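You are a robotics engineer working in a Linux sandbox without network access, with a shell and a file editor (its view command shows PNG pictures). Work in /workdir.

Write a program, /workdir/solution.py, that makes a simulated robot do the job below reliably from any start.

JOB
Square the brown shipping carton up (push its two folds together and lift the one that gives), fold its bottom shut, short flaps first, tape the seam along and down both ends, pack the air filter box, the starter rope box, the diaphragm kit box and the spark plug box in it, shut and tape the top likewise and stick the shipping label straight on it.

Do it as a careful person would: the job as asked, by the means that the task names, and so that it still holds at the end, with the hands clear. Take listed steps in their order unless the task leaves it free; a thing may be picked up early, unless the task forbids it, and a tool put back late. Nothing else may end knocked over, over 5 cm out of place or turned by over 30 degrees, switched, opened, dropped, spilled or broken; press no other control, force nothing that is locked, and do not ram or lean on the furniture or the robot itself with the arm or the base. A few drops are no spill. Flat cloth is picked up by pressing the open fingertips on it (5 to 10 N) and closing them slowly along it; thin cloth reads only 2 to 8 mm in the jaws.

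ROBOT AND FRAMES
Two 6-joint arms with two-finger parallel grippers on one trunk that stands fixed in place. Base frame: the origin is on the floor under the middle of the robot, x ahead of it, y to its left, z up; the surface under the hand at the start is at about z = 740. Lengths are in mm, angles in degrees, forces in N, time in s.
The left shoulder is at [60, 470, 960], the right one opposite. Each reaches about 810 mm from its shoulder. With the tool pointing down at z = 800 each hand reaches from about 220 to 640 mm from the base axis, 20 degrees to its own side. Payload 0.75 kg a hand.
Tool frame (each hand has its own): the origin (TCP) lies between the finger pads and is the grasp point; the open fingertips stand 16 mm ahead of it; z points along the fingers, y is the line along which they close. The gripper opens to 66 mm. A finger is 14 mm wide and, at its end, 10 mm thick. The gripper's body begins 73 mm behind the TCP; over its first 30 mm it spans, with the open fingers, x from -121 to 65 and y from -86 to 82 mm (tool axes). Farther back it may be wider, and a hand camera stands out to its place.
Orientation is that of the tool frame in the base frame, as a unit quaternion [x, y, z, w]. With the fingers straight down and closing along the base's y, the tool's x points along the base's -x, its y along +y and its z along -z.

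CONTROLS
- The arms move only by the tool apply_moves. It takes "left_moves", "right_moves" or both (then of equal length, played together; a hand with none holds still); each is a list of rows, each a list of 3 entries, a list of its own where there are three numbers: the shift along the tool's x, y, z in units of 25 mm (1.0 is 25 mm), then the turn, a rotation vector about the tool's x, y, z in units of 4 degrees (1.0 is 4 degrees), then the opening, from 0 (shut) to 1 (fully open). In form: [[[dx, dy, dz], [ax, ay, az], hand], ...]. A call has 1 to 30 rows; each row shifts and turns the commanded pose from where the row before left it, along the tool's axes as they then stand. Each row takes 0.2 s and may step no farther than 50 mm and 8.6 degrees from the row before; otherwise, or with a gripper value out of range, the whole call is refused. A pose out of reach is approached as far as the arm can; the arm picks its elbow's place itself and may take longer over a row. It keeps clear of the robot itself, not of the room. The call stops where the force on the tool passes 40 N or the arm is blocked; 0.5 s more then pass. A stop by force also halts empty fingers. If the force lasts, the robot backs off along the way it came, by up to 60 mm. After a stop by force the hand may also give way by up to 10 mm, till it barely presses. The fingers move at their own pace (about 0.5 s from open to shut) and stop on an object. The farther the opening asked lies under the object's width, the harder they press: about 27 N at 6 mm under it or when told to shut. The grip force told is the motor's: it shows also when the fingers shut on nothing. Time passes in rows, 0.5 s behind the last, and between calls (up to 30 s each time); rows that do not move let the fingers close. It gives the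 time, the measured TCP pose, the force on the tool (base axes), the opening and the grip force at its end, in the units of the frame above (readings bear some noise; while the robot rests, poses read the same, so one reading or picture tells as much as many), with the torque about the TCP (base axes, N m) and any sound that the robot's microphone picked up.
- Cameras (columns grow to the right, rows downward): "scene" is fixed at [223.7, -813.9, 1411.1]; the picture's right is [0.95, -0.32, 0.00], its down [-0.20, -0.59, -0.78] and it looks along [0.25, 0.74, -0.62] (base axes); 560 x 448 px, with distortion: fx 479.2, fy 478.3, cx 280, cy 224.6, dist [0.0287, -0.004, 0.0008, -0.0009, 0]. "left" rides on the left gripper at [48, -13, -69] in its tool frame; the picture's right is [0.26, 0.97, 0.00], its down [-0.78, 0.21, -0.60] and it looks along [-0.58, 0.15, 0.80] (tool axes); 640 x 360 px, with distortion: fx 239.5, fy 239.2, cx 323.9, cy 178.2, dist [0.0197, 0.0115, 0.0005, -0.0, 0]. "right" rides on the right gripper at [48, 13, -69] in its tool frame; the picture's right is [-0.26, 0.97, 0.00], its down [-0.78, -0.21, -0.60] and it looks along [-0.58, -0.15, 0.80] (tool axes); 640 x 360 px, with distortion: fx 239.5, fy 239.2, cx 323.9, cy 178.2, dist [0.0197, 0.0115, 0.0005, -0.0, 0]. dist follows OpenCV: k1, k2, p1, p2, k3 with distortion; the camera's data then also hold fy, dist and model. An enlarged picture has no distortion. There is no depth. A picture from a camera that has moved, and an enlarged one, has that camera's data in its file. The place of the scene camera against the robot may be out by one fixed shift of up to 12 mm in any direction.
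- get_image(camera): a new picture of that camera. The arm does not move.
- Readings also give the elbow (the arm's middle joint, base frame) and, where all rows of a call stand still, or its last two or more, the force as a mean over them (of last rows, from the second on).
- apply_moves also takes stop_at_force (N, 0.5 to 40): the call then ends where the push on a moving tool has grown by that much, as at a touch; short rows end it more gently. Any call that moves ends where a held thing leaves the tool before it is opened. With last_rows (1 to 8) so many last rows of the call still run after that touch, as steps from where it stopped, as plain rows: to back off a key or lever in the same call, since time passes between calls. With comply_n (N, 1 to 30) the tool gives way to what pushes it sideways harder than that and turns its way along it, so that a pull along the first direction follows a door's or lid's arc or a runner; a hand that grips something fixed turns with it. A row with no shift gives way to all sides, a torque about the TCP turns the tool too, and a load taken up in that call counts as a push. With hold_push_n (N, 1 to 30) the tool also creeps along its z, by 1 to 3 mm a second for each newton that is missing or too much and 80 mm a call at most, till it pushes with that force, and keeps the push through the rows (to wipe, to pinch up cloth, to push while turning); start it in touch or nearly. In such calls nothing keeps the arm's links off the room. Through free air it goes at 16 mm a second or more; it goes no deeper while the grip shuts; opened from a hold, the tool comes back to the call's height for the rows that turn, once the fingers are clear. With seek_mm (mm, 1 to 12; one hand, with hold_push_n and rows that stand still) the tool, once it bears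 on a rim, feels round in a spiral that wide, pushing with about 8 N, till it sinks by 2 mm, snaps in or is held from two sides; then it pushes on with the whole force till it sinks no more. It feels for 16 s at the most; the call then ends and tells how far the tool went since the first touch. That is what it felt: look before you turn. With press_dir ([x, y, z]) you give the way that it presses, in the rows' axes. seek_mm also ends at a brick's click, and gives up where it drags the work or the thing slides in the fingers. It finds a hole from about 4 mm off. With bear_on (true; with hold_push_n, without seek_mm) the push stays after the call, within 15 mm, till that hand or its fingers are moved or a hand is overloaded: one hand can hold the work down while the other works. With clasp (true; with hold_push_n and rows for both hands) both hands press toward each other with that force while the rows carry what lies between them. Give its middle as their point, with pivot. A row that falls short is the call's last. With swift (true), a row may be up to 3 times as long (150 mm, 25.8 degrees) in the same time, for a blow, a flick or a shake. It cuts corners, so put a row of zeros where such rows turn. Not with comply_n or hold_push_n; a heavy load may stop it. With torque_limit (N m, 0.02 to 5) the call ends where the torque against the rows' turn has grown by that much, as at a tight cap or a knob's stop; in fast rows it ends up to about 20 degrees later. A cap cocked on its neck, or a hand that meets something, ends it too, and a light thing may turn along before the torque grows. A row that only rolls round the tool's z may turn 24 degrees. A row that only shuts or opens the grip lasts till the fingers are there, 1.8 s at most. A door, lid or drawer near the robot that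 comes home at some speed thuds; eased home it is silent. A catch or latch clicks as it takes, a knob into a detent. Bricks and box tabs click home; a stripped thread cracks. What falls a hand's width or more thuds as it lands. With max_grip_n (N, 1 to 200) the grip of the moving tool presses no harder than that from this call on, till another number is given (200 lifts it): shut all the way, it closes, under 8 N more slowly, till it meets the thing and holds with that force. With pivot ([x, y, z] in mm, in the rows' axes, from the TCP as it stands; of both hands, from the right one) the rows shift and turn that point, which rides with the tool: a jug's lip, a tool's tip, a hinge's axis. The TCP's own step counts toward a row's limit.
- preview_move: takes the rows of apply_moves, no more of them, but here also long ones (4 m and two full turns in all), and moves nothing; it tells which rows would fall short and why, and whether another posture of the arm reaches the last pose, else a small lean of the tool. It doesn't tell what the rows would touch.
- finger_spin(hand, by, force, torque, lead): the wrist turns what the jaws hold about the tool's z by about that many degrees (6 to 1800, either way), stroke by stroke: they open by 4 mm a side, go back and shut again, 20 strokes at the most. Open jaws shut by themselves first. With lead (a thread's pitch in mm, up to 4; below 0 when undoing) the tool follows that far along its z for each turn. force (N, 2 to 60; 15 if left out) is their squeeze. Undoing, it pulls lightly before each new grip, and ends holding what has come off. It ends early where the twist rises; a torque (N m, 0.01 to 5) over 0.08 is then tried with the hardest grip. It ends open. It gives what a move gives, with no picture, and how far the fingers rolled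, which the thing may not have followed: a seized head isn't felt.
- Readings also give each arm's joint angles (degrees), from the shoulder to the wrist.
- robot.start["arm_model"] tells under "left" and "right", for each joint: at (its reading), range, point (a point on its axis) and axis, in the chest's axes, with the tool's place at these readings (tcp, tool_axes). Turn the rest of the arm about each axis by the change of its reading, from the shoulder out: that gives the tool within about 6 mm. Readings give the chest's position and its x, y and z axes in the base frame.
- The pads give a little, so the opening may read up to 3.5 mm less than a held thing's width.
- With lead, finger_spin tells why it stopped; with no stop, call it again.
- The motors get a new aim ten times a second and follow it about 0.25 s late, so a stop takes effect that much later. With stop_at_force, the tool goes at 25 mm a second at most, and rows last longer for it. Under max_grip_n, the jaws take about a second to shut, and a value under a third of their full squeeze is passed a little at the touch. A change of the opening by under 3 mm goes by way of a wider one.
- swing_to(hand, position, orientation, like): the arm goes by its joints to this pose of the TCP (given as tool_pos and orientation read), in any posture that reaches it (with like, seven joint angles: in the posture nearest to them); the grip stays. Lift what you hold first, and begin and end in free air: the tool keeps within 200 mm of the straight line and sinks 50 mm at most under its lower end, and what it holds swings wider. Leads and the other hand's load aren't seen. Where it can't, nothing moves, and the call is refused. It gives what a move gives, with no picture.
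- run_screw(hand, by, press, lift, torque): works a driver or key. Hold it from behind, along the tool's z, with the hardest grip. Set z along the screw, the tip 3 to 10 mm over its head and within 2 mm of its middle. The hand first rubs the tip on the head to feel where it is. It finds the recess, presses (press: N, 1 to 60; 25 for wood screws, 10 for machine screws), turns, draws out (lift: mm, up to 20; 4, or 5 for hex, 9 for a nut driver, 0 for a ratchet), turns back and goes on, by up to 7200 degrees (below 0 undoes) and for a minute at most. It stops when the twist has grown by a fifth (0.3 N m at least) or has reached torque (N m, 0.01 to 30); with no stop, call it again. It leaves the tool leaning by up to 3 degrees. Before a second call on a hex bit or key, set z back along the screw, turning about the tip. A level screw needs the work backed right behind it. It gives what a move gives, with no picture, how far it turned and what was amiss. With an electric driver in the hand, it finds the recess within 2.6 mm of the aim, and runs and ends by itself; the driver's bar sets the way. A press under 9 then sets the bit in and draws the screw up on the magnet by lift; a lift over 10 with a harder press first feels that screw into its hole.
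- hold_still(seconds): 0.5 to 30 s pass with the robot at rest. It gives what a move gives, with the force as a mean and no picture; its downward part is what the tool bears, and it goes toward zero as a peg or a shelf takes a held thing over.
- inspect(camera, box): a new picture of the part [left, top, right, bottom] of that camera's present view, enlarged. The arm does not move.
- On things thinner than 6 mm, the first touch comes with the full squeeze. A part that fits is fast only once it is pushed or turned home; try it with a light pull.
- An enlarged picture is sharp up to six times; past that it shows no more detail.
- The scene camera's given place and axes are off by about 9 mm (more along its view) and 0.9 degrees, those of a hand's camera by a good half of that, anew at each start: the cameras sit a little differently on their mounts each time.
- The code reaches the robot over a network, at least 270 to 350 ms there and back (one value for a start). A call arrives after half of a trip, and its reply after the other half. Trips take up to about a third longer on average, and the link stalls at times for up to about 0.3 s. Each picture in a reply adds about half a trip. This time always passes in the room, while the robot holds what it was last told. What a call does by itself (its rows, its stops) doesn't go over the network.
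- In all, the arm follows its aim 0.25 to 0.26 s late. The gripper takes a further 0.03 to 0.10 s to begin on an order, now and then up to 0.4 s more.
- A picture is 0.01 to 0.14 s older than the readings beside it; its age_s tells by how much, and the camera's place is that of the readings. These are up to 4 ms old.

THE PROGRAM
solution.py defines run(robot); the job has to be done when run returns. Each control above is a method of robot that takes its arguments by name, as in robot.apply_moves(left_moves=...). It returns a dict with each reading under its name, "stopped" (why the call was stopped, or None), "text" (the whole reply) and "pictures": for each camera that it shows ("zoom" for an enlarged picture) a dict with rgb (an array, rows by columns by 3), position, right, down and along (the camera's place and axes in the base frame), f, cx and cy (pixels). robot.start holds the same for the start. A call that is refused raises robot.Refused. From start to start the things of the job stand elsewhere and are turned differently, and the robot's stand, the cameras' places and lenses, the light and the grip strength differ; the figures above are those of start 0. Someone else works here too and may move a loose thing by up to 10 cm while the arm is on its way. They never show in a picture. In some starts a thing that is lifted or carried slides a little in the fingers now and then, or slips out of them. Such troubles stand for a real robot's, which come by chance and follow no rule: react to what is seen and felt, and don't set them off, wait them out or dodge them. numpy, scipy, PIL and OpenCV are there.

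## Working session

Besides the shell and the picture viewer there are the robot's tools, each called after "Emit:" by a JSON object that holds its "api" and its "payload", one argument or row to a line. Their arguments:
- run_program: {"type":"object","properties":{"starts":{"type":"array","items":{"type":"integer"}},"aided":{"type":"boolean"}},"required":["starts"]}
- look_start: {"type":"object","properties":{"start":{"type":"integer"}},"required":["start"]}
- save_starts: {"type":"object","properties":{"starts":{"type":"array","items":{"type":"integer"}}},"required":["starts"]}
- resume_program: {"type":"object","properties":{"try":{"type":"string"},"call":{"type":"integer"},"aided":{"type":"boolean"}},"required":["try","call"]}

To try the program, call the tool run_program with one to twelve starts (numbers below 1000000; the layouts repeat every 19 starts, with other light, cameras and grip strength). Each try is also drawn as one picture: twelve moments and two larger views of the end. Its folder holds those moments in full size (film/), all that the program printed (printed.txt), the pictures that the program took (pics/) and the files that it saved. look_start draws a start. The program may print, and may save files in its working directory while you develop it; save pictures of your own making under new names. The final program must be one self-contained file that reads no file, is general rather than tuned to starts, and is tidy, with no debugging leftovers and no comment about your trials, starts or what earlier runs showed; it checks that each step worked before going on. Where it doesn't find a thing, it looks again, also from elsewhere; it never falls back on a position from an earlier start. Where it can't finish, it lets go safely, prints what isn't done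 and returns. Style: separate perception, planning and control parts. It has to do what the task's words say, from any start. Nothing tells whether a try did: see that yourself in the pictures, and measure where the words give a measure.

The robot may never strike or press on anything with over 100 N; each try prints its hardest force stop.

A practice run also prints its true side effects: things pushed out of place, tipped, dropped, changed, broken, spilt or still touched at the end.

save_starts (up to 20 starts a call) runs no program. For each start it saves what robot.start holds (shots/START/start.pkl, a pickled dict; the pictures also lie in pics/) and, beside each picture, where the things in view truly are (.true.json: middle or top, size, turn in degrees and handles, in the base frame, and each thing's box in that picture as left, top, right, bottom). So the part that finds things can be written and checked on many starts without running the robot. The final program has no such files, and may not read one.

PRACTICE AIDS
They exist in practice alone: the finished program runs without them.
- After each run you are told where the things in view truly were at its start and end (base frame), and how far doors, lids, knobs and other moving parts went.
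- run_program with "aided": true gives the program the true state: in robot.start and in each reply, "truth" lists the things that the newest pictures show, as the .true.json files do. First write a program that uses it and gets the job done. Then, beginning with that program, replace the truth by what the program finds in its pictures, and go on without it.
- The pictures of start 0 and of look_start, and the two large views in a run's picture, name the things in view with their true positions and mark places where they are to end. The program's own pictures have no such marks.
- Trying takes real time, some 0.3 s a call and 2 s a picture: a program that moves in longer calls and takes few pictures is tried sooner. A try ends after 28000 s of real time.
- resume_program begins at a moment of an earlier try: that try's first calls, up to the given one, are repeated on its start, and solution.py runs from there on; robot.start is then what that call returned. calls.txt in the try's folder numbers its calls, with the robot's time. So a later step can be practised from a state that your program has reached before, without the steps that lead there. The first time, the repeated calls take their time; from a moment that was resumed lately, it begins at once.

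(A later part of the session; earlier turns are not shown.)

```bash
cd /workdir; ls; ls src dev tools; wc -l src/*.py dev/*.py; cat src/a_geometry.py
```

```text
dev
pics
runs
shots
solution.py
src
start0
tools
v
dev:
__pycache__
cal.py
dry.py
gen_poses.py
h.py
kin.py
lib.py
ob.pkl
plot.py
poses.pkl
rob.py
t1.py
t10.py
t11.py
t12.py
t13.py
t14.py
t15.py
t16.py
t17.py
t2.py
t3.py
t4.py
t5.py
t6.py
t7.py
t8.py
t9.py
vis.py
x_006_start14_left.pkl
x_006_start14_right.pkl
x_006_start15_left.pkl
x_006_start15_right.pkl

src:
a_geometry.py
b_camera.py
d_control.py
e_plan.py

tools:
build.sh
mont.py
   208 src/a_geometry.py
   253 src/b_camera.py
   206 src/d_control.py
    89 src/e_plan.py
    43 dev/cal.py
    30 dev/dry.py
    18 dev/gen_poses.py
    71 dev/h.py
    47 dev/kin.py
   756 dev/lib.py
    12 dev/plot.py
    80 dev/rob.py
    13 dev/t1.py
    46 dev/t10.py
    11 dev/t11.py
    15 dev/t12.py
    23 dev/t13.py
    23 dev/t14.py
    20 dev/t15.py
    13 dev/t16.py
     9 dev/t17.py
    17 dev/t2.py
    12 dev/t3.py
    13 dev/t4.py
    17 dev/t5.py
    22 dev/t6.py
    15 dev/t7.py
    29 dev/t8.py
    18 dev/t9.py
    43 dev/vis.py
  2172 total
"""Squares up, tapes, packs, shuts and labels a shipping carton with two arms.

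Parts: geometry and kinematics, perception, control, planning, and the job's steps.
Lengths are in mm, angles in degrees, forces in N; places are in the base frame.
"""
import itertools
import re

import cv2
import numpy as np
from scipy.ndimage import map_coordinates
from scipy.optimize import least_squares
from scipy.spatial.transform import Rotation


class Failure(Exception):
    """A step could not be finished."""


# ======================================================================================
# Geometry and kinematics
# ======================================================================================

TABLE = 740.0
HANDS = ("left", "right")
SIDE = {"left": 1, "right": -1}
UP = np.array([0.0, 0.0, 1.0])
POINTING_DOWN = np.diag([-1.0, 1.0, -1.0])
JOINT_RANGE = np.array([[-175, 175], [-104, 70], [2, 178], [-175, 175], [-105, 126], [-175, 175]], float)
ELBOW_OFFSET, UPPER_ARM, FOREARM, WRIST_TO_TCP = 59.5, 300.0, 300.0, 199.7
FULL_OPENING = 66.0
TIP = 16.0


def vec(*values):
    return np.array(values, float)


def unit(v):
    return np.asarray(v, float) / np.linalg.norm(v)


def cosd(a):
    return np.cos(np.radians(a))


def sind(a):
    return np.sin(np.radians(a))


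def bearing(v):
    return float(np.degrees(np.arctan2(v[1], v[0])))


def wrap(angle, period=360.0):
    return (angle + period / 2) % period - period / 2


def rot_x(a):
    c, s = cosd(a), sind(a)
    return np.array([[1, 0, 0], [0, c, -s], [0, s, c]])


def rot_y(a):
    c, s = cosd(a), sind(a)
    return np.array([[c, 0, s], [0, 1, 0], [-s, 0, c]])


def rot_z(a):
    c, s = cosd(a), sind(a)
    return np.array([[c, -s, 0], [s, c, 0], [0, 0, 1]])


def rot_of(rotvec):
    return cv2.Rodrigues(np.radians(np.asarray(rotvec, float)))[0]


def rotvec_of(rot):
    return np.degrees(Rotation.from_matrix(rot).as_rotvec())


def axes_from(z, x=None, y=None):
    """Axes with z as given, and x or y as near to the given direction as can be."""
    z = unit(z)
    if y is None:
        y = np.cross(z, x)
    x = unit(np.cross(y, z))
    return np.column_stack([x, np.cross(z, x), z])


class Pose:
    """A place and three axes (the columns of rot)."""

    def __init__(self, pos=(0, 0, 0), rot=np.eye(3)):
        self.pos, self.rot = np.array(pos, float), np.array(rot, float)

    def __matmul__(self, other):
        if isinstance(other, Pose):
            return Pose(self.pos + self.rot @ other.pos, self.rot @ other.rot)
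        return np.asarray(other, float) @ self.rot.T + self.pos

    def inv(self):
        return Pose(-self.rot.T @ self.pos, self.rot.T)

    def shifted(self, by):
        return Pose(self.pos + by, self.rot)

    def advanced(self, by):
        return self.shifted(by * self.rot[:, 2])

    def toward(self, other, part):
        turn = rot_of(part * rotvec_of(self.rot.T @ other.rot))
        return Pose(self.pos + part * (other.pos - self.pos), self.rot @ turn)

    def gap(self, other):
        """Distance and angle to another pose."""
        return np.linalg.norm(other.pos - self.pos), np.linalg.norm(rotvec_of(self.rot.T @ other.rot))

    @property
    def yaw(self):
        return bearing(self.rot[:, 0])


def on_table(x, y, yaw=0.0, z=TABLE):
    return Pose((x, y, z), rot_z(yaw))


def shoulder(hand):
    return vec(60, 470 * SIDE[hand], 960)


def arm_points(hand, q):
    """Elbow, wrist and tool pose at these joint angles."""
    s = -SIDE[hand]
    rot = rot_z(s * q[0]) @ rot_y(q[1])
    elbow = shoulder(hand) + rot @ vec(ELBOW_OFFSET, 0, UPPER_ARM)
    rot = rot @ rot_y(q[2])
    wrist = elbow + FOREARM * rot[:, 2]
    rot = rot @ rot_z(s * q[3]) @ rot_y(q[4]) @ rot_z(s * q[5])
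    return elbow, wrist, Pose(wrist + WRIST_TO_TCP * rot[:, 2], rot)


def forward(hand, q):
    return arm_points(hand, q)[2]


def joint_axes(hand, q):
    """A point on each joint's axis, and the axes."""
    s = -SIDE[hand]
    elbow, wrist, tool = arm_points(hand, q)
    across = rot_z(s * q[0])[:, 1]
    fore = rot_z(s * q[0]) @ rot_y(q[1] + q[2]) @ rot_z(s * q[3])
    return (np.array([shoulder(hand), shoulder(hand), elbow, wrist, wrist, wrist]),
            np.array([s * UP, across, across, s * fore[:, 2], fore[:, 1], s * tool.rot[:, 2]]))


def joint_torques(hand, q, point, force):
    """The joints' torques (N m) that a force at that point makes."""
    origins, axes = joint_axes(hand, q)
    return (np.cross(point - origins, force) * axes).sum(1) / 1000


def postures(hand, pose):
    """Both sets of joint angles (wrist flipped or not) that give the pose, whatever the ranges."""
    s = -SIDE[hand]
    wrist = pose.pos - WRIST_TO_TCP * pose.rot[:, 2] - shoulder(hand)
    out, upper = np.hypot(wrist[0], wrist[1]), np.hypot(ELBOW_OFFSET, UPPER_ARM)
    cos_bend = (wrist @ wrist - upper ** 2 - FOREARM ** 2) / (2 * upper * FOREARM)
    if abs(cos_bend) > 1:
        return []
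    bend, lead = np.degrees(np.arccos(cos_bend)), bearing((UPPER_ARM, ELBOW_OFFSET))
    q1, q3 = bearing(wrist), bend + lead
    q2 = bearing((wrist[2], out)) - bearing((upper + FOREARM * cos_bend, FOREARM * sind(bend))) - lead
    m = (rot_z(q1) @ rot_y(q2 + q3)).T @ pose.rot
    q5 = np.degrees(np.arccos(np.clip(m[2, 2], -1, 1)))
    return [vec(s * q1, q2, q3, s * bearing(k * m[:, 2]), k * q5, s * bearing((-k * m[2, 0], k * m[2, 1])))
            for k in (1, -1)]


def joint_room(q):
    """How far the joints are from the ends of their ranges; a nearly straight arm counts as an end."""
    return min(np.minimum(q - JOINT_RANGE[:, 0], JOINT_RANGE[:, 1] - q).min(), q[2] - 20)


def inverse(hand, pose, near=vec(0, 0, 90, 0, 80, 0), room=0.0):
    """The reachable posture nearest to the given one, or None."""
    found = [q for q in postures(hand, pose) if joint_room(q) >= room]
    return min(found, key=lambda q: np.abs(q - near)[3:].sum(), default=None)


def line(start, *goals, step=30.0, turn=6.0):
    """Poses along straight lines through the goals, in steps of at most that length and turn."""
    path = []
    for goal in goals:
        distance, angle = start.gap(goal)
        count = max(1, int(np.ceil(max(distance / step, angle / turn) - 1e-6)))
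        path += [start.toward(goal, k / count) for k in range(1, count + 1)]
        start = goal
    return path


def joint_line(hand, start, goal, step=36.0, turn=7.0):
    """Joint angles along a straight line in joint space, in steps that keep the tool to those limits."""
    fine = np.linspace(start, goal, 25)
    poses = [forward(hand, q) for q in fine]
    cost = np.cumsum([0] + [max(np.divide(a.gap(b), (step, turn))) + 1e-6 for a, b in zip(poses, poses[1:])])
    parts = np.interp(np.linspace(0, cost[-1], int(np.ceil(cost[-1])) + 1), cost, np.linspace(0, 1, 25))
    return [start + part * (goal - start) for part in parts[1:]]
```

```bash
cd /workdir; cat src/d_control.py; cat src/e_plan.py; cat dev/h.py
```

```text
# ======================================================================================
# Control
# ======================================================================================

# The joints' stiffness (N m a degree), their friction (degrees), and the sag and added friction
# (degrees) that come with each metre of the arm's overhang.
STIFFNESS = vec(1.3, 4.6, 4.8, 0.65, 1.5, 0.15)
FRICTION = vec(0.17, 0.12, 0.34, 0.2, 0.22, 0.19)
SAG, LOAD_FRICTION = vec(0, 1.22, 0.85, 2.72, 1.35, 0), vec(0, 0.77, 0.24, 0, 0, 0)
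ROW_STEP, ROW_TURN, ROWS_PER_CALL = 49.0, 8.4, 30


class Arm:
    """One arm: takes true poses and turns them into rows for the robot."""

    def __init__(self, hand, start):
        self.hand, self.calibration = hand, Calibration(hand)
        self.update(start)
        self.ordered = self.read          # the pose that the robot has been told
        self.aim = self.joints.copy()     # the true joint angles that are wanted
        self.lean = np.zeros(6)           # the share of each joint's friction that the order makes up for
        self.trim = np.zeros(6)           # what the order adds for sag that the model misses
        self.push = None                  # a force to exert: the point in tool axes, and the force
        self.opening = min(self.width, FULL_OPENING)

    def update(self, reply):
        def value(name):
            return reply[f"{self.hand}_{name}"]

        self.read = Pose(value("tool_pos"), Rotation.from_quat(value("orientation")).as_matrix())
        self.joints = np.delete(np.array(value("joint angles"), float), 2)
        self.force = np.array(reply.get(f"{self.hand}_mean force", value("contact_force")), float)
        self.width = float(value("width"))

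    def set_calibration(self, calibration):
        self.aim = self.aim + calibration.joint_zero - self.calibration.joint_zero
        self.calibration = calibration

    def pose_at(self, q):
        return forward(self.hand, q).shifted(self.calibration.base_shift)

    @property
    def pose(self):
        """Where the tool truly is."""
        return self.calibration.tool(self.read, self.joints)

    @property
    def goal(self):
        """Where the tool is wanted."""
        return self.pose_at(self.aim)

    def solve(self, pose, near=None, room=1.5):
        """True joint angles for a true pose, or None."""
        near = self.aim if near is None else near
        found = [q for q in postures(self.hand, pose.shifted(-self.calibration.base_shift))
                 if joint_room(q - self.calibration.joint_zero) >= room]
        return min(found, key=lambda q: np.abs(q - near)[3:].sum(), default=None)

    def trace(self, path, near=None, room=1.5):
        """Joint angles along a path of poses, or None if a pose is out of reach or the wrist would flip."""
        track = [self.aim if near is None else near]
        for pose in path:
            q = self.solve(pose, track[-1], room)
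            if q is None or np.abs(q - track[-1]).max() > 70:
                return None
            track.append(q)
        return track[1:]

    def order_for(self, q, last):
        """The pose to order so that the joints, with their sag and friction, go from last to q."""
        self.lean = np.where(np.abs(q - last) > 0.1, np.sign(q - last), self.lean)
        self.aim = q
        elbow, wrist, tool = arm_points(self.hand, q)
        overhang = sum(joint_torques(self.hand, q, point, weight * UP) * (np.arange(6) < count)
                       for point, weight, count in ((elbow, 0.8, 2), (wrist, 1.0, 3), (tool.pos, 0.7, 6)))
        motors = q - self.calibration.joint_zero + self.trim + SAG * overhang
        motors += self.lean * (FRICTION + LOAD_FRICTION * np.abs(overhang))
        if self.push is not None:
            motors += joint_torques(self.hand, q, tool @ self.push[0], self.push[1]) / STIFFNESS
        return forward(self.hand, np.clip(motors, JOINT_RANGE[:, 0] + 0.3, JOINT_RANGE[:, 1] - 0.3))

    def row_to(self, pose):
        step = self.ordered.inv() @ pose
        self.ordered = pose
        return [(step.pos / 25).tolist(), (rotvec_of(step.rot) / 4).tolist(), float(np.clip(self.opening / FULL_OPENING, 0, 1))]

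    @property
    def stand(self):
        """The true joint angles."""
        q = self.solve(self.pose, self.joints, room=-30)
        return self.joints + self.calibration.joint_zero if q is None else q

    def stopped_between(self, first, second):
        """After a stop the robot's order lies on the row's line, as far along as the tool got."""
        way = second.pos - first.pos
        self.ordered = first.toward(second, (self.read.pos - first.pos) @ way / (way @ way + 1e-6))
        self.aim = self.stand


class Rig:
    """Both arms and the cameras."""

    def __init__(self, robot):
        self.robot = robot
        self.arms = {hand: Arm(hand, robot.start) for hand in HANDS}
        self.left, self.right = self.arms["left"], self.arms["right"]
        self.reply = robot.start

    def take(self, reply):
        self.reply = reply
        for arm in self.arms.values():
            arm.update(reply)
        return reply

    def play(self, tracks, openings=None, **options):
        """Runs joint tracks, by hand, together. Gives the reason of a stop, or None."""
        for hand, opening in (openings or {}).items():
            self.arms[hand].opening = opening
        arms = [self.arms[hand] for hand in tracks]
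        orders = {arm: [arm.ordered] for arm in arms}
        last = {arm: arm.stand if arm.push is None else arm.aim for arm in arms}
        for k in range(max(len(track) for track in tracks.values())):
            ends = {}
            for arm in arms:
                q = tracks[arm.hand][min(k, len(tracks[arm.hand]) - 1)]
                ends[arm] = arm.order_for(q, last[arm])
                last[arm] = np.where(np.abs(q - last[arm]) > 0.1, q, last[arm])
            parts = int(max(max(np.divide(orders[arm][-1].gap(ends[arm]), (ROW_STEP, ROW_TURN))) for arm in arms)) + 1
            for arm in arms:
                orders[arm] += [orders[arm][-1].toward(ends[arm], part / parts) for part in range(1, parts + 1)]
        for first in range(0, len(orders[arms[0]]) - 1, ROWS_PER_CALL):
            moves = {f"{arm.hand}_moves": [arm.row_to(pose) for pose in orders[arm][first + 1:first + 1 + ROWS_PER_CALL]]
                     for arm in arms}
            reply = self.take(self.robot.apply_moves(**moves, **options))
            stopped = reply["stopped"] or next((f"{key}: {reply[key]}" for key in reply if "out of reach" in key), None)
            if stopped:
                row = re.search(r"row (\d+)", stopped)
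                for arm in arms:
                    k = min(first + (int(row.group(1)) if row else ROWS_PER_CALL), len(orders[arm]) - 1)
                    arm.stopped_between(*orders[arm][k - 1:k + 1])
                return stopped
        return None

    def anchor(self, hand):
        """In free air, tells the robot its present order outright, since rows only tell changes."""
        arm = self.arms[hand]
        self.take(self.robot.swing_to(hand=hand, position=arm.ordered.pos.tolist(), like=np.insert(arm.joints, 2, 0).tolist(),
                                      orientation=Rotation.from_matrix(arm.ordered.rot).as_quat().tolist()))

    def follow(self, paths, openings=None, **options):
        """Runs paths of true poses, by hand, together."""
        tracks = {hand: self.arms[hand].trace(path) for hand, path in paths.items()}
        for hand, track in tracks.items():
            if track is None:
                raise Failure(f"the {hand} hand cannot reach along its way to {paths[hand][-1].pos.round()}")
        return self.play(tracks, openings, **options)

    def move(self, hand, *goals, step=30.0, turn=6.0, opening=None, **options):
        """Moves one hand along straight lines."""
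        path = line(self.arms[hand].goal, *goals, step=step, turn=turn)
        return self.follow({hand: path}, None if opening is None else {hand: opening}, **options)

    def move_both(self, left, right, step=30.0, turn=6.0, openings=None, **options):
        """Moves both hands along straight lines, arriving together."""
        goals = {"left": left, "right": right}
        count = max(len(line(self.arms[h].goal, goals[h], step=step, turn=turn)) for h in HANDS)
        paths = {h: [self.arms[h].goal.toward(goals[h], k / count) for k in range(1, count + 1)] for h in HANDS}
        return self.follow(paths, openings, **options)

    def swing(self, goals, openings=None):
        """Takes the hands to these joint angles, straight in joint space."""
        return self.play({h: joint_line(h, self.arms[h].aim, q) for h, q in goals.items()}, openings)

    def grip(self, hand, opening, rows=3, **options):
        """Opens or shuts the fingers and gives their opening."""
        arm = self.arms[hand]
        self.play({hand: [arm.aim] * rows}, {hand: opening}, **options)
        return arm.width

    def settle(self, *hands, within=1.5, tries=3):
        """In free air, trims the orders till the tools are where they are wanted."""
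        for _ in range(tries):
            off = [self.arms[h] for h in hands if max(np.divide(self.arms[h].pose.gap(self.arms[h].goal), (1, 0.5))) > within]
            if not off:
                return
            for arm in off:
                arm.trim = arm.trim + 0.6 * np.clip(arm.aim - arm.stand, -3, 3)
            self.play({arm.hand: [arm.aim] for arm in off})

    def wait(self, seconds):
        self.take(self.robot.hold_still(seconds=seconds))

    def look(self, camera, box=None):
        """A new picture; a hand's camera comes with its calibrated pose."""
        if box is None:
            reply = self.robot.get_image(camera=camera)
        else:
            reply = self.robot.inspect(camera=camera, box=[int(v) for v in box])
        view = View(next(iter(reply["pictures"].values())))
        if camera in self.arms:
            arm = self.arms[camera]
            view.hand, view.read, view.joints, view.tool, view.opening = camera, arm.read, arm.joints, arm.pose, arm.width
            view.pose = arm.calibration.camera(view.told, arm.read, arm.joints)
        return view


# ======================================================================================
# Planning
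# ======================================================================================

def camera_mount(hand):
    s = SIDE[hand]
    return Pose((48, -13 * s, -70), axes_from((-0.574, 0.154 * s, 0.804), x=(0.259 * s, 0.966, 0)))


def looking_at(hand, target, distance, azimuth, dip, roll=0.0):
    """The tool pose whose camera sees the target from that far, looking that way and so far down.

    With no roll the fingers point below the line of sight; at 180 they point above it.
    """
    along = rot_z(azimuth) @ rot_y(dip) @ vec(1, 0, 0)
    axes = axes_from(along, x=rot_z(azimuth) @ vec(0, 1, 0)) @ rot_z(roll)
    return Pose(target - distance * along, axes) @ camera_mount(hand).inv()


def rest_posture(hand):
    return inverse(hand, Pose((340, 480 * SIDE[hand], 1040), POINTING_DOWN))


# Distance, azimuth against the line from the shoulder, dip and roll of the calibration pictures.
CALIBRATION_VIEWS = ((340, -60, 55, -120), (340, 0, 45, -60), (340, 60, 45, -90), (340, 10, 70, 0),
                     (340, 60, 45, 60), (400, 60, 45, 150), (340, 0, 45, 90))


def calibration_postures(arm, middle):
    """Postures of varied joint angles from which the hand's camera sees the flat carton."""
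    s, toward = SIDE[arm.hand], middle - shoulder(arm.hand)
    found = []
    for distance, azimuth, dip, roll in CALIBRATION_VIEWS:
        for nearer in range(0, 200, 20):
            target = middle - nearer * unit(toward * (1, 1, 0))
            pose = looking_at(arm.hand, target, distance, bearing(toward) - s * azimuth, dip, -s * roll)
            q = inverse(arm.hand, pose, room=6)
            if q is not None and q[4] > 12 and abs(q[3]) < 110:
                found.append(q)
                break
    return found


# Corners of the gripper, in tool axes.
GRIPPER = np.array([(x, y, TIP) for x in (-7, 7) for y in (-43, 43)] +
                   [(x, y, z) for x in (-25, 25) for y in (-80, 80) for z in (-73, -100)] +
                   [(68, y, -75) for y in (-25, 25)] + [(-121, y, z) for y in (-22, 22) for z in (-103, -145)], float)


def lowest(pose, load=GRIPPER):
    return (pose @ load)[:, 2].min()


def raised(arm, q, floor, load=GRIPPER):
    """The posture with the tool lifted straight till it is over the floor, or as far as it goes."""
    for _ in range(20):
        pose = arm.pose_at(q)
        higher = arm.solve(pose.shifted(UP * min(floor - lowest(pose, load) + 0.5, 30)), q)
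        if lowest(pose, load) >= floor or higher is None or np.abs(higher - q).max() > 40:
            break
        q = higher
    return q


def overhead_track(arm, goal, floor, load=GRIPPER):
    """A joint track to the goal posture that keeps the gripper over the floor on its way."""
    start, end = raised(arm, arm.aim, floor, load), raised(arm, goal, floor, load)
    middle = [raised(arm, q, floor, load) for q in joint_line(arm.hand, start, end)]
    rise = arm.trace(line(arm.goal, arm.pose_at(start))) or [start]
    sink = arm.trace(line(arm.pose_at(end), arm.pose_at(goal)), end) or [goal]
    track = [arm.aim]
    for q in rise + middle + sink:
        if np.abs(q - track[-1]).max() > 0.01:
            track.append(q)
    return track[1:] or track


def viewpoint(arm, target, distance, azimuth, dip, floor):
    """The posture nearest to the wished one from which the camera sees the target, or None."""
    best, least = None, np.inf
    for turn, tilt, roll in itertools.product((0, -15, 15, -30, 30), (0, 12, 24), range(-150, 181, 30)):
        pose = looking_at(arm.hand, target, distance, azimuth + turn, min(dip + tilt, 89), roll)
        q = arm.solve(pose, vec(0, 0, 90, 0, 80, 0), room=5)
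        if q is not None and lowest(pose) > floor and abs(q[3]) < 125:
            cost = abs(turn) + tilt + 0.05 * np.abs(q - arm.aim).sum() + max(0, 20 - abs(q[4]))
            best, least = (q, cost) if cost < least else (best, least)
    return best
"""development harness"""
import pickle,os,sys,time,glob
import numpy as np
np.set_printoptions(precision=1,suppress=True,linewidth=200)
import lib
from lib import *
class Counted:
    def __init__(s,robot,n=0):
        s._r=robot; s.n=n; s.start=robot.start; s.Refused=robot.Refused; s.truth={}; s._t(robot.start); s.log=open('log.txt','a')
    def _t(s,r):
        for t in r.get('truth',[]) or []: s.truth[t['name'].replace('brown shipping carton ','').replace('brown shipping ','')]=t
        s.fresh={t['name'].replace('brown shipping carton ','').replace('brown shipping ','') for t in r.get('truth',[]) or []}
    def __getattr__(s,k):
        f=getattr(s._r,k)
        def g(**kw):
            s.n+=1; r=f(**kw); s._t(r)
            if 'left_tool_pos' in r:
                o={a:b for a,b in kw.items() if not a.endswith('_moves')}
                s.log.write(f"#{s.n} {k} {o} rows={[len(kw[a]) for a in kw if a.endswith('_moves')]} t={r['t']} L{r['left_tool_pos']} F{r['left_contact_force']} w{r['left_width']} R{r['right_tool_pos']} F{r['right_contact_force']} w{r['right_width']} stop={r['stopped']}\n")
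                extra=[l for l in r['text'].split('\n') if not l.startswith(('left_','right_','chest','t:','truth')) and l.strip() and 'joints allow' not in l]
                if any('out of reach' in l for l in extra): print('SHORT',s.n,[l for l in extra if 'out of reach' in l][0][-110:])
                if extra: s.log.write('   '+' | '.join(extra)[:600]+'\n')
            else: s.log.write(f"#{s.n} {k} {kw}\n")
            s.log.flush()
            return r
        return g
def checkpoint(rig,name,**state):
    rig.wait(0.5); rb=rig.robot; rig.robot=None; rep=rig.reply; rig.reply=None
    pickle.dump(dict(rig=rig,n=rb.n,t=rep['t'],state=state,truth=rb.truth),open(f'ck_{name}.pkl','wb')); rig.robot=rb; rig.reply=rep
    print('CK',name,os.path.basename(os.getcwd()),'call',rb.n,'t',rep['t'])
def begin(robot,name='*'):
    """fresh rig, or that of the checkpoint that matches the resumed moment"""
    if robot.start['t']<0.01: return Rig(Counted(robot)),None
    st=os.path.basename(os.getcwd()).split('_')[1]
    for f in sorted(glob.glob(f'/workdir/runs/*_{st}*/ck_{name}.pkl'),reverse=True):
        d=pickle.load(open(f,'rb'))
        if abs(d['t']-robot.start['t'])<40 and all(np.abs(d['rig'].arms[h].read.pos-robot.start[h+'_tool_pos']).max()<4.0 for h in HANDS):
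            rig=d['rig']
            for a in rig.arms.values():
                for k,v in vars(Arm(a.hand,robot.start)).items(): a.__dict__.setdefault(k,v)
            rig.robot=Counted(robot,d['n']); rig.robot.truth={**d['truth'],**rig.robot.truth}; rig.take(robot.start); print('resumed',f[14:]); return rig,d['state']
    raise SystemExit(f"no checkpoint at t={robot.start['t']}")
def keep(name,view,rig=None):
    sm=view.smooth; view.smooth=None
    if rig: view.truth={k:rig.robot.truth[k] for k in rig.robot.fresh}
    pickle.dump(view,open(name+'.view','wb')); view.smooth=sm; return view
def load(f):
    v=pickle.load(open(f,'rb')); v.smooth=cv2.GaussianBlur(v.rgb.astype(np.float32),(0,0),0.6); return v
def show(rig,tag='',hs=HANDS):
    for h in hs:
        a=rig.arms[h]; print(f"{tag} t={rig.reply['t']} {h[0]} p{a.pose.pos} d{a.pose.pos-a.goal.pos} r{rotvec_of(a.pose.rot@a.goal.rot.T)} F{a.force} w{a.width}",rig.reply['stopped'] or '')
def angles(rig):
    T=rig.robot.truth; o=[]
    for k in ('right wall','left wall','back wall'):
        if k in rig.robot.fresh: o.append(f"{k[0]}W={T[k]['now']:.0f}")
    for e in ('bottom','top'):
        o.append(e[0].upper()+'['+' '.join(f"{s[0]}{T[f'{s} {e} flap']['now']:.0f}" for s in ('left','right','front','back') if f'{s} {e} flap' in rig.robot.fresh)+']')
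    c=T.get('carton')
    if c: o.append(f"c{[int(v) for v in c['centre']]} y{c['yaw']:.0f} t{c['tilt']}"+('' if 'carton' in rig.robot.fresh else '?'))
    return ' '.join(o)
def go(rig,hand,q,floor=900,**kw):
    if isinstance(q,Pose):
        p=q; q=rig.arms[hand].solve(p)
        if q is None: raise Failure(f'unreachable {hand} {p.pos}')
    return rig.play({hand:overhead_track(rig.arms[hand],q,floor)},**kw)
def tip(p,R): return Pose(p,R).advanced(-TIP)
def rest(rig,*hs,floor=960): rig.play({h:overhead_track(rig.arms[h],rest_posture(h),floor) for h in hs or HANDS})
def zoom(rig,hand,v,p,half=53):
    c=v.project(p); c=np.clip(c,(half,half*9/16),(640-half,360-half*9/16)); return rig.look(hand,[c[0]-half,c[1]-half*9/16,c[0]+half,c[1]+half*9/16])
def gun_truth(rig):
    g=rig.robot.truth['red tape gun']; return g
```

```bash
cd /workdir; cat src/b_camera.py; cat solution.py; cat dev/dry.py
```

```text
# ======================================================================================
# Perception: cameras and their calibration
# ======================================================================================

class View:
    """One picture with its camera; the camera's axes are right, down and along."""

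    def __init__(self, picture):
        self.rgb = np.asarray(picture["rgb"])
        u, _, vt = np.linalg.svd(np.column_stack([picture[k] for k in ("right", "down", "along")]))
        self.pose = self.told = Pose(picture["position"], u @ vt)
        self.focal = vec(picture["f"], picture.get("fy", picture["f"]))
        self.centre = vec(picture["cx"], picture["cy"]) - 0.5
        self.dist = np.array(picture.get("dist", np.zeros(5)), float)
        self.smooth = cv2.GaussianBlur(self.rgb.astype(np.float32), (0, 0), 0.6)
        self.size = vec(self.rgb.shape[1], self.rgb.shape[0])

    def project(self, points, pose=None):
        pose = pose or self.pose
        local = (np.asarray(points, float) - pose.pos) @ pose.rot
        depth = np.maximum(local[..., 2], 1.0)
        x, y = local[..., 0] / depth, local[..., 1] / depth
        k1, k2, p1, p2 = self.dist[:4]
        r2 = np.minimum(x * x + y * y, 4.0)
        radial = 1 + k1 * r2 + k2 * r2 * r2
        x, y = x * radial + 2 * p1 * x * y + p2 * (r2 + 2 * x * x), y * radial + p1 * (r2 + 2 * y * y) + 2 * p2 * x * y
        return np.stack([x, y], -1) * self.focal + self.centre

    def rays(self, pixels, pose=None):
        """Directions of sight through the pixels."""
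        flat = (np.asarray(pixels, float).reshape(-1, 1, 2) - self.centre) / self.focal
        flat = cv2.undistortPoints(flat, np.eye(3), self.dist).reshape(-1, 2)
        return np.c_[flat, np.ones(len(flat))] @ (pose or self.pose).rot.T

    def on_level(self, pixels, z, pose=None):
        """Where the pixels lie if they are at height z."""
        pose = pose or self.pose
        rays = self.rays(pixels, pose)
        return pose.pos + rays * ((z - pose.pos[2]) / np.minimum(rays[:, 2:], -1e-3))

    def shows(self, pixels, border=3):
        return ((pixels >= border) & (pixels < self.size - 1 - border)).all(-1)


def sample(image, pixels):
    """The image's values at these (column, row) places."""
    if image.ndim == 3:
        return np.stack([sample(image[..., k], pixels) for k in range(image.shape[2])], -1)
    return map_coordinates(image, [pixels[..., 1], pixels[..., 0]], order=1, mode="nearest")


def grown(mask, by):
    """The mask grown by so many pixels, or shrunk if that is negative."""
    kernel = cv2.getStructuringElement(cv2.MORPH_ELLIPSE, (2 * abs(by) + 1,) * 2)
    return (cv2.dilate if by > 0 else cv2.erode)(mask.astype(np.uint8), kernel) > 0


def blobs(mask, least):
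    """The connected parts of a mask that have at least so many pixels, largest first."""
    count, labels, stats, _ = cv2.connectedComponentsWithStats(mask.astype(np.uint8), connectivity=4)
    order = sorted(range(1, count), key=lambda k: -stats[k, cv2.CC_STAT_AREA])
    return [labels == k for k in order if stats[k, cv2.CC_STAT_AREA] >= least]


def outline_of(mask):
    contours, _ = cv2.findContours(mask.astype(np.uint8), cv2.RETR_EXTERNAL, cv2.CHAIN_APPROX_NONE)
    return np.concatenate(contours).reshape(-1, 2).astype(float)


def pixels_of(mask):
    return np.argwhere(mask)[:, ::-1].astype(float)


def softened(residuals, scale):
    """Residuals whose squares make the Cauchy loss, so that stray ones count little."""
    return np.sign(residuals) * np.sqrt(np.log1p((residuals / scale) ** 2))


def robot_mask(view):
    """The robot's own parts, which are dark and grey."""
    top, low = view.smooth.max(2), view.smooth.min(2)
    return grown(grown((top < 85) & (top - low < 8 + 0.12 * top), -3), 3)


def card_mask(view):
    red, green, blue = np.moveaxis(view.smooth, 2, 0)
    return (red > 1.07 * green) & (red < 1.55 * green) & (green > 1.1 * blue) & (green < 2.1 * blue) & (red > 45)


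class Calibration:
    """How an arm and its camera truly lie against their readings."""

    SPREAD = vec(1, 0.6, 0.4, 3, 1.5, 3, 5, 5, 5, 0.5, 0.5, 0.5, 2.5, 2.5, 1)

    def __init__(self, hand, values=np.zeros(15)):
        self.hand, self.values = hand, np.array(values)
        self.joint_zero, self.base_shift = self.values[:6], self.values[12:]
        self.mount_shift, self.mount_turn = self.values[6:9], rot_of(self.values[9:12])

    def tool(self, read, q):
        """The tool's true pose, from its read pose and joint angles."""
        slip = forward(self.hand, q + self.joint_zero) @ forward(self.hand, q).inv()
        return (slip @ read).shifted(self.base_shift)

    def camera(self, told, read, q):
        mount = read.inv() @ told
        return self.tool(read, q) @ Pose(mount.pos + self.mount_shift, self.mount_turn @ mount.rot)


# The flat carton, in axes at the middle of its lower long wall: x toward the fold that
# rises, y toward the top flaps.
FLAT_LEFT, FLAT_RIGHT, FLAT_HALF_WIDTH, FLAT_TOP = -110.5, 260.5, 127.0, 12.3
FLAT_MIDDLE = (FLAT_LEFT + FLAT_RIGHT) / 2


def flat_edges(spacing=7.0):
    """Points on the flat carton's outline, with their outward directions and the layer they are on."""
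    def slope(x):
        return 6.9 + (x + 110) * 0.036

    edges = [((-111, -44, 6.9), (-111, 44, 6.9), (-1, 0, 0), 0), ((261, -47, FLAT_TOP), (261, 47, FLAT_TOP), (1, 0, 0), 0)]
    for s in (1, -1):
        edges += [((-104, 127 * s, 3), (34, 127 * s, 3), (0, s, 0), 1),
                  ((-104, 123.2 * s, slope(-104)), (34, 123.2 * s, slope(34)), (0, s, 0), 2),
                  ((46, 127 * s, FLAT_TOP), (254, 127 * s, FLAT_TOP), (0, s, 0), 0),
                  ((-108, 54 * s, 6.9), (-108, 120 * s, 6.9), (-1, 0, 0), 0),
                  ((258, 54 * s, FLAT_TOP), (258, 124 * s, FLAT_TOP), (1, 0, 0), 0)]
    rows = [np.r_[point, out, layer] for a, b, out, layer in edges
            for point in np.linspace(a, b, int(np.linalg.norm(np.subtract(a, b)) / spacing) + 1)]
    rows = np.array(rows)
    return rows[:, :3], rows[:, 3:6], rows[:, 6]


def flat_blob(view, near=None):
    """The flat carton's pixels: the card-coloured patch of the right size on the table."""
    best, best_area = None, 25e3
    for blob in blobs(grown(grown(card_mask(view), 2), -4), 1500):
        points = view.on_level(outline_of(blob), TABLE + 10)[:, :2].astype(np.float32)
        middle, sides, _ = cv2.minAreaRect(points)
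        area = cv2.contourArea(cv2.convexHull(points))
        off = np.hypot(*np.subtract(middle, (400, -70) if near is None else near[:2]))
        if off < 260 and max(sides) < 480 and min(sides) < 350 and area > best_area:
            best, best_area = grown(blob, 2), area
    return best


def flat_rim(view, blob):
    """The blob's outline where it is the carton's own, not a finger's or the picture's."""
    rim = outline_of(blob)[::3]
    return rim[view.shows(rim) & (sample(grown(robot_mask(view), 6).astype(np.float32), rim) == 0)]


def off_flat_outline(points, flat):
    local = np.abs((flat.inv() @ points)[:, :2] - (FLAT_MIDDLE, 0)) - ((FLAT_RIGHT - FLAT_LEFT) / 2 - 2, FLAT_HALF_WIDTH)
    return np.linalg.norm(np.maximum(local, 0), axis=1) + np.minimum(local.max(1), 0)


def find_flat(view):
    """The flat carton's pose from one picture, or None. Its slots tell which end is which."""
    blob = flat_blob(view)
    if blob is None:
        return None
    points = view.on_level(flat_rim(view, blob), TABLE + 10)
    middle = view.on_level(pixels_of(blob)[::7], TABLE + 10).mean(0)

    def pose(x):
        return on_table(x[0], x[1], x[2]) @ Pose((-FLAT_MIDDLE, 0, 0))

    fits = [least_squares(lambda x: softened(off_flat_outline(points, pose(x)), 12), (middle[0], middle[1], yaw))
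            for yaw in range(-180, 0, 30)]
    x = min(fits, key=lambda fit: fit.cost).x
    own = robot_mask(view).astype(np.float32)

    def slot_depth(flat):
        grid = np.array([[(40 + dx, s * y, 11) for dx in np.arange(-30, 31)] for s in (1, -1) for y in range(65, 115, 6)])
        pixels = view.project(flat @ grid)
        red = sample(view.smooth[..., 0], pixels)
        clear = (sample(own, pixels).max(1) == 0) & view.shows(pixels).all(1)
        return np.median((np.median(red, 1) - red.min(1))[clear]) if clear.any() else 25.0

    return max((pose(x), pose(x + (0, 0, 180))), key=slot_depth)


def card_edges(view, camera, points, outward, reach):
    """Near each outline point, where bright card ends: the pixels, their normals, and which were found."""
    pixels = view.project(points, camera)
    along = view.project(points + np.cross(outward, UP), camera) - pixels
    normal = np.c_[along[:, 1], -along[:, 0]] / np.linalg.norm(along, axis=1)[:, None]
    normal *= np.sign(((view.project(points + outward, camera) - pixels) * normal).sum(1))[:, None]
    steps = np.arange(-reach, reach + 0.01, 0.25)
    probes, out = pixels[:, None] + steps[:, None] * normal[:, None], normal[:, None]
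    red, card = view.smooth[..., 0], card_mask(view).astype(np.float32)
    drop = sample(red, probes - 0.8 * out) - sample(red, probes + 0.8 * out)
    drop *= (sample(card, probes - 2.5 * out) > 0.5) & (sample(card, probes + 8 * out) < 0.5)
    peak = drop.argmax(1)
    weight = np.maximum(drop - 0.6 * drop.max(1, keepdims=True), 0) * (np.abs(steps - steps[peak, None]) <= 1.5)
    found = pixels + normal * ((weight @ steps) / (weight.sum(1) + 1e-6))[:, None]
    good = (drop.max(1) > 15) & (peak > 0) & (peak < len(steps) - 1) & view.shows(found)
    return found, normal, good & (sample(grown(robot_mask(view), 5).astype(np.float32), found) == 0)


def flat_matches(view, camera, flat, reach):
    """Outline points (in the carton's axes) that this picture shows, with their pixels and normals."""
    points, outward, layer = flat_edges()
    lower, upper = (view.project(flat @ points[layer == k], camera) for k in (1, 2))
    out = view.project(flat @ (points + outward)[layer == 2], camera) - upper
    use = layer == 0
    use[layer == 1] = ((lower - upper) * out).sum(1) > 0
    use[layer == 2] = ~use[layer == 1]
    found, normal, good = card_edges(view, camera, flat @ points[use], outward[use] @ flat.rot.T, reach)
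    return points[use][good], found[good], normal[good]


def calibrate(views, flat):
    """Both arms' calibrations and the flat carton's pose, fitted to the hands' pictures of it.

    Also gives, for each picture, the part of its outline points that the fit meets within a pixel.
    """
    rims = [(view, flat_blob(view, flat @ (FLAT_MIDDLE, 0, 0))) for view in views]
    rims = [(view, flat_rim(view, blob)) for view, blob in rims if blob is not None]
    start = np.r_[np.zeros(30), flat.pos[:2], flat.yaw]
    spread = np.r_[Calibration.SPREAD, Calibration.SPREAD, 100, 100, 30]

    def unpack(x):
        arms = {hand: Calibration(hand, x[15 * k:15 * k + 15]) for k, hand in enumerate(HANDS)}
        return arms, on_table(*x[30:])

    def camera(arms, view):
        return arms[view.hand].camera(view.told, view.read, view.joints)

    def rough(x, scale):
        arms, flat = unpack(x)
        off = [off_flat_outline(view.on_level(rim[::2], TABLE + 10, camera(arms, view)), flat) for view, rim in rims]
        return np.r_[0.3 * softened(np.concatenate(off), scale), (x - start) / spread]

    def misses(x, matches):
        arms, flat = unpack(x)
        return [((view.project(flat @ points, camera(arms, view)) - found) * normal).sum(1)
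                for view, (points, found, normal) in zip(views, matches)]

    def fine(x, matches, scale):
        return np.r_[0.5 * softened(np.concatenate(misses(x, matches)), scale), (x - start) / spread]

    x = start
    for scale in (20, 5):
        x = least_squares(rough, x, args=(scale,), x_scale=spread, max_nfev=8).x
    for reach, scale in ((7, 1.5), (3, 0.5), (2, 0.4)):
        arms, flat = unpack(x)
        matches = [flat_matches(view, camera(arms, view), flat, reach) for view in views]
        x = least_squares(fine, x, args=(matches, scale), x_scale=spread, max_nfev=6).x
    return (*unpack(x), [float((np.abs(miss) < 1).sum()) / len(flat_edges()[0]) for miss in misses(x, matches)])
import sys; sys.path.insert(0,'/workdir/dev')
from h import *
def run(robot):
    rig,st=begin(robot,'cal'); F=st['flat']; a=rig.right
    for h in HANDS: rig.anchor(h)
    G=on_table(449,-346,10,769); GRIP=Pose((-55,-17,-10),POINTING_DOWN)
    go(rig,'right',(G@GRIP).shifted(UP*70),850); rig.settle('right'); keep('above',rig.look('right'),rig)
    rig.move('right',G@GRIP,step=15); show(rig,'at',['right']); print('w',rig.grip('right',0,5),rig.reply['right_finger_force']); keep('gripped',rig.look('right'),rig)
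    def rel(tag):
        g=gun_truth(rig); print(tag,'centre',a.pose.inv()@g['centre'],'handle',a.pose.inv()@g['handles'][0],g['yaw'],g['tilt'],'w',a.width,'F',a.force,rig.reply['right_moment'])
    rel('gripped')
    rig.move('right',(G@GRIP).shifted(UP*40),step=10); rig.wait(1); rel('lift'); show(rig,'lift',['right']); keep('lifted',rig.look('right'),rig)
    rig.move('right',(G@GRIP).shifted(UP*200),step=25); rig.wait(1); rel('high')
    def gun(roller,alpha,t=vec(0,1,0)):
        x=-UP*cosd(alpha)-t*sind(alpha); R=axes_from(np.cross(UP,t),x=x)
        return Pose(roller,R)@Pose((-141.5,51,0))@GRIP
    P=gun(vec(400,-180,752+12+60),0); q=a.solve(P); print(q)
    rig.move('right',P); rig.wait(1); rel('vert'); show(rig,'vert',['right']); keep('vert',rig.look('right'),rig)
    go(rig,'left',viewpoint(rig.left,vec(400,-130,775),300,-60,25,800),850); v=rig.look('left'); rig.look('scene')
    checkpoint(rig,'gun',flat=F)
"""kinematic dry run: python3 dry.py RUNDIR CKNAME"""
import sys,os,runpy,collections
from h import *
import h
class Mock:
    class Refused(Exception): pass
    def __init__(s,rig,t,truth):
        s.cmd={k:rig.arms[k].ordered for k in HANDS}; s.q={k:rig.arms[k].joints for k in HANDS}; s.w={k:rig.arms[k].width for k in HANDS}; s.t=t
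        s.pic=pickle.load(open('/workdir/shots/14/start.pkl','rb'))['pictures']; s.truth=list(truth.values()); s.start=s.reply()
        for k in HANDS: s.start[k+'_tool_pos']=rig.arms[k].read.pos.tolist()
    def reply(s):
        r=dict(t=round(s.t,1),stopped=None,text='',truth=s.truth)
        for k in HANDS:
            q=inverse(k,s.cmd[k],s.q[k],-1); assert q is not None,(k,s.cmd[k].pos); s.q[k]=q
            elbow,wrist,tool=arm_points(k,q)
            q=q-SAG*sum(joint_torques(k,q,p,w*UP)*(np.arange(6)<c) for p,w,c in((elbow,.8,2),(wrist,1,3),(tool.pos,.7,6))); p=forward(k,q)
            r.update({k+'_tool_pos':p.pos.round(1).tolist(),k+'_orientation':Rotation.from_matrix(p.rot).as_quat(),k+'_joint angles':np.insert(q,2,0),k+'_contact_force':[0,0,0],k+'_moment':[0,0,0],k+'_width':s.w[k],k+'_finger_force':0})
        return r
    def apply_moves(s,**kw):
        for k in HANDS:
            for d,a,g in kw.get(k+'_moves',[]): s.cmd[k]=s.cmd[k]@Pose(np.array(d)*25,rot_of(np.array(a)*4)); s.w[k]=g*66; s.reply()
        s.t+=.8+.2*max(len(kw.get(k+'_moves',[])) for k in HANDS); return s.reply()
    def swing_to(s,**kw): return s.reply()
    def hold_still(s,seconds): s.t+=seconds; return s.reply()
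    def preview_move(s,**kw): return dict(text='')
    def get_image(s,camera): return dict(pictures={camera:s.pic[camera]},truth=s.truth)
    def inspect(s,camera,box): return s.get_image(camera)
run,name=sys.argv[1:3]; d=pickle.load(open(f'/workdir/runs/{run}/ck_{name}.pkl','rb'))
w='/tmp/dry/000_'+run.split('_')[1]; os.makedirs(w,exist_ok=True); os.chdir(w); h.DRY=True
m=Mock(d['rig'],d['t'],d['truth']); runpy.run_path('/workdir/solution.py')['run'](m); print('dry ok, t',round(m.t-d['t']),'call',d['n'])
```

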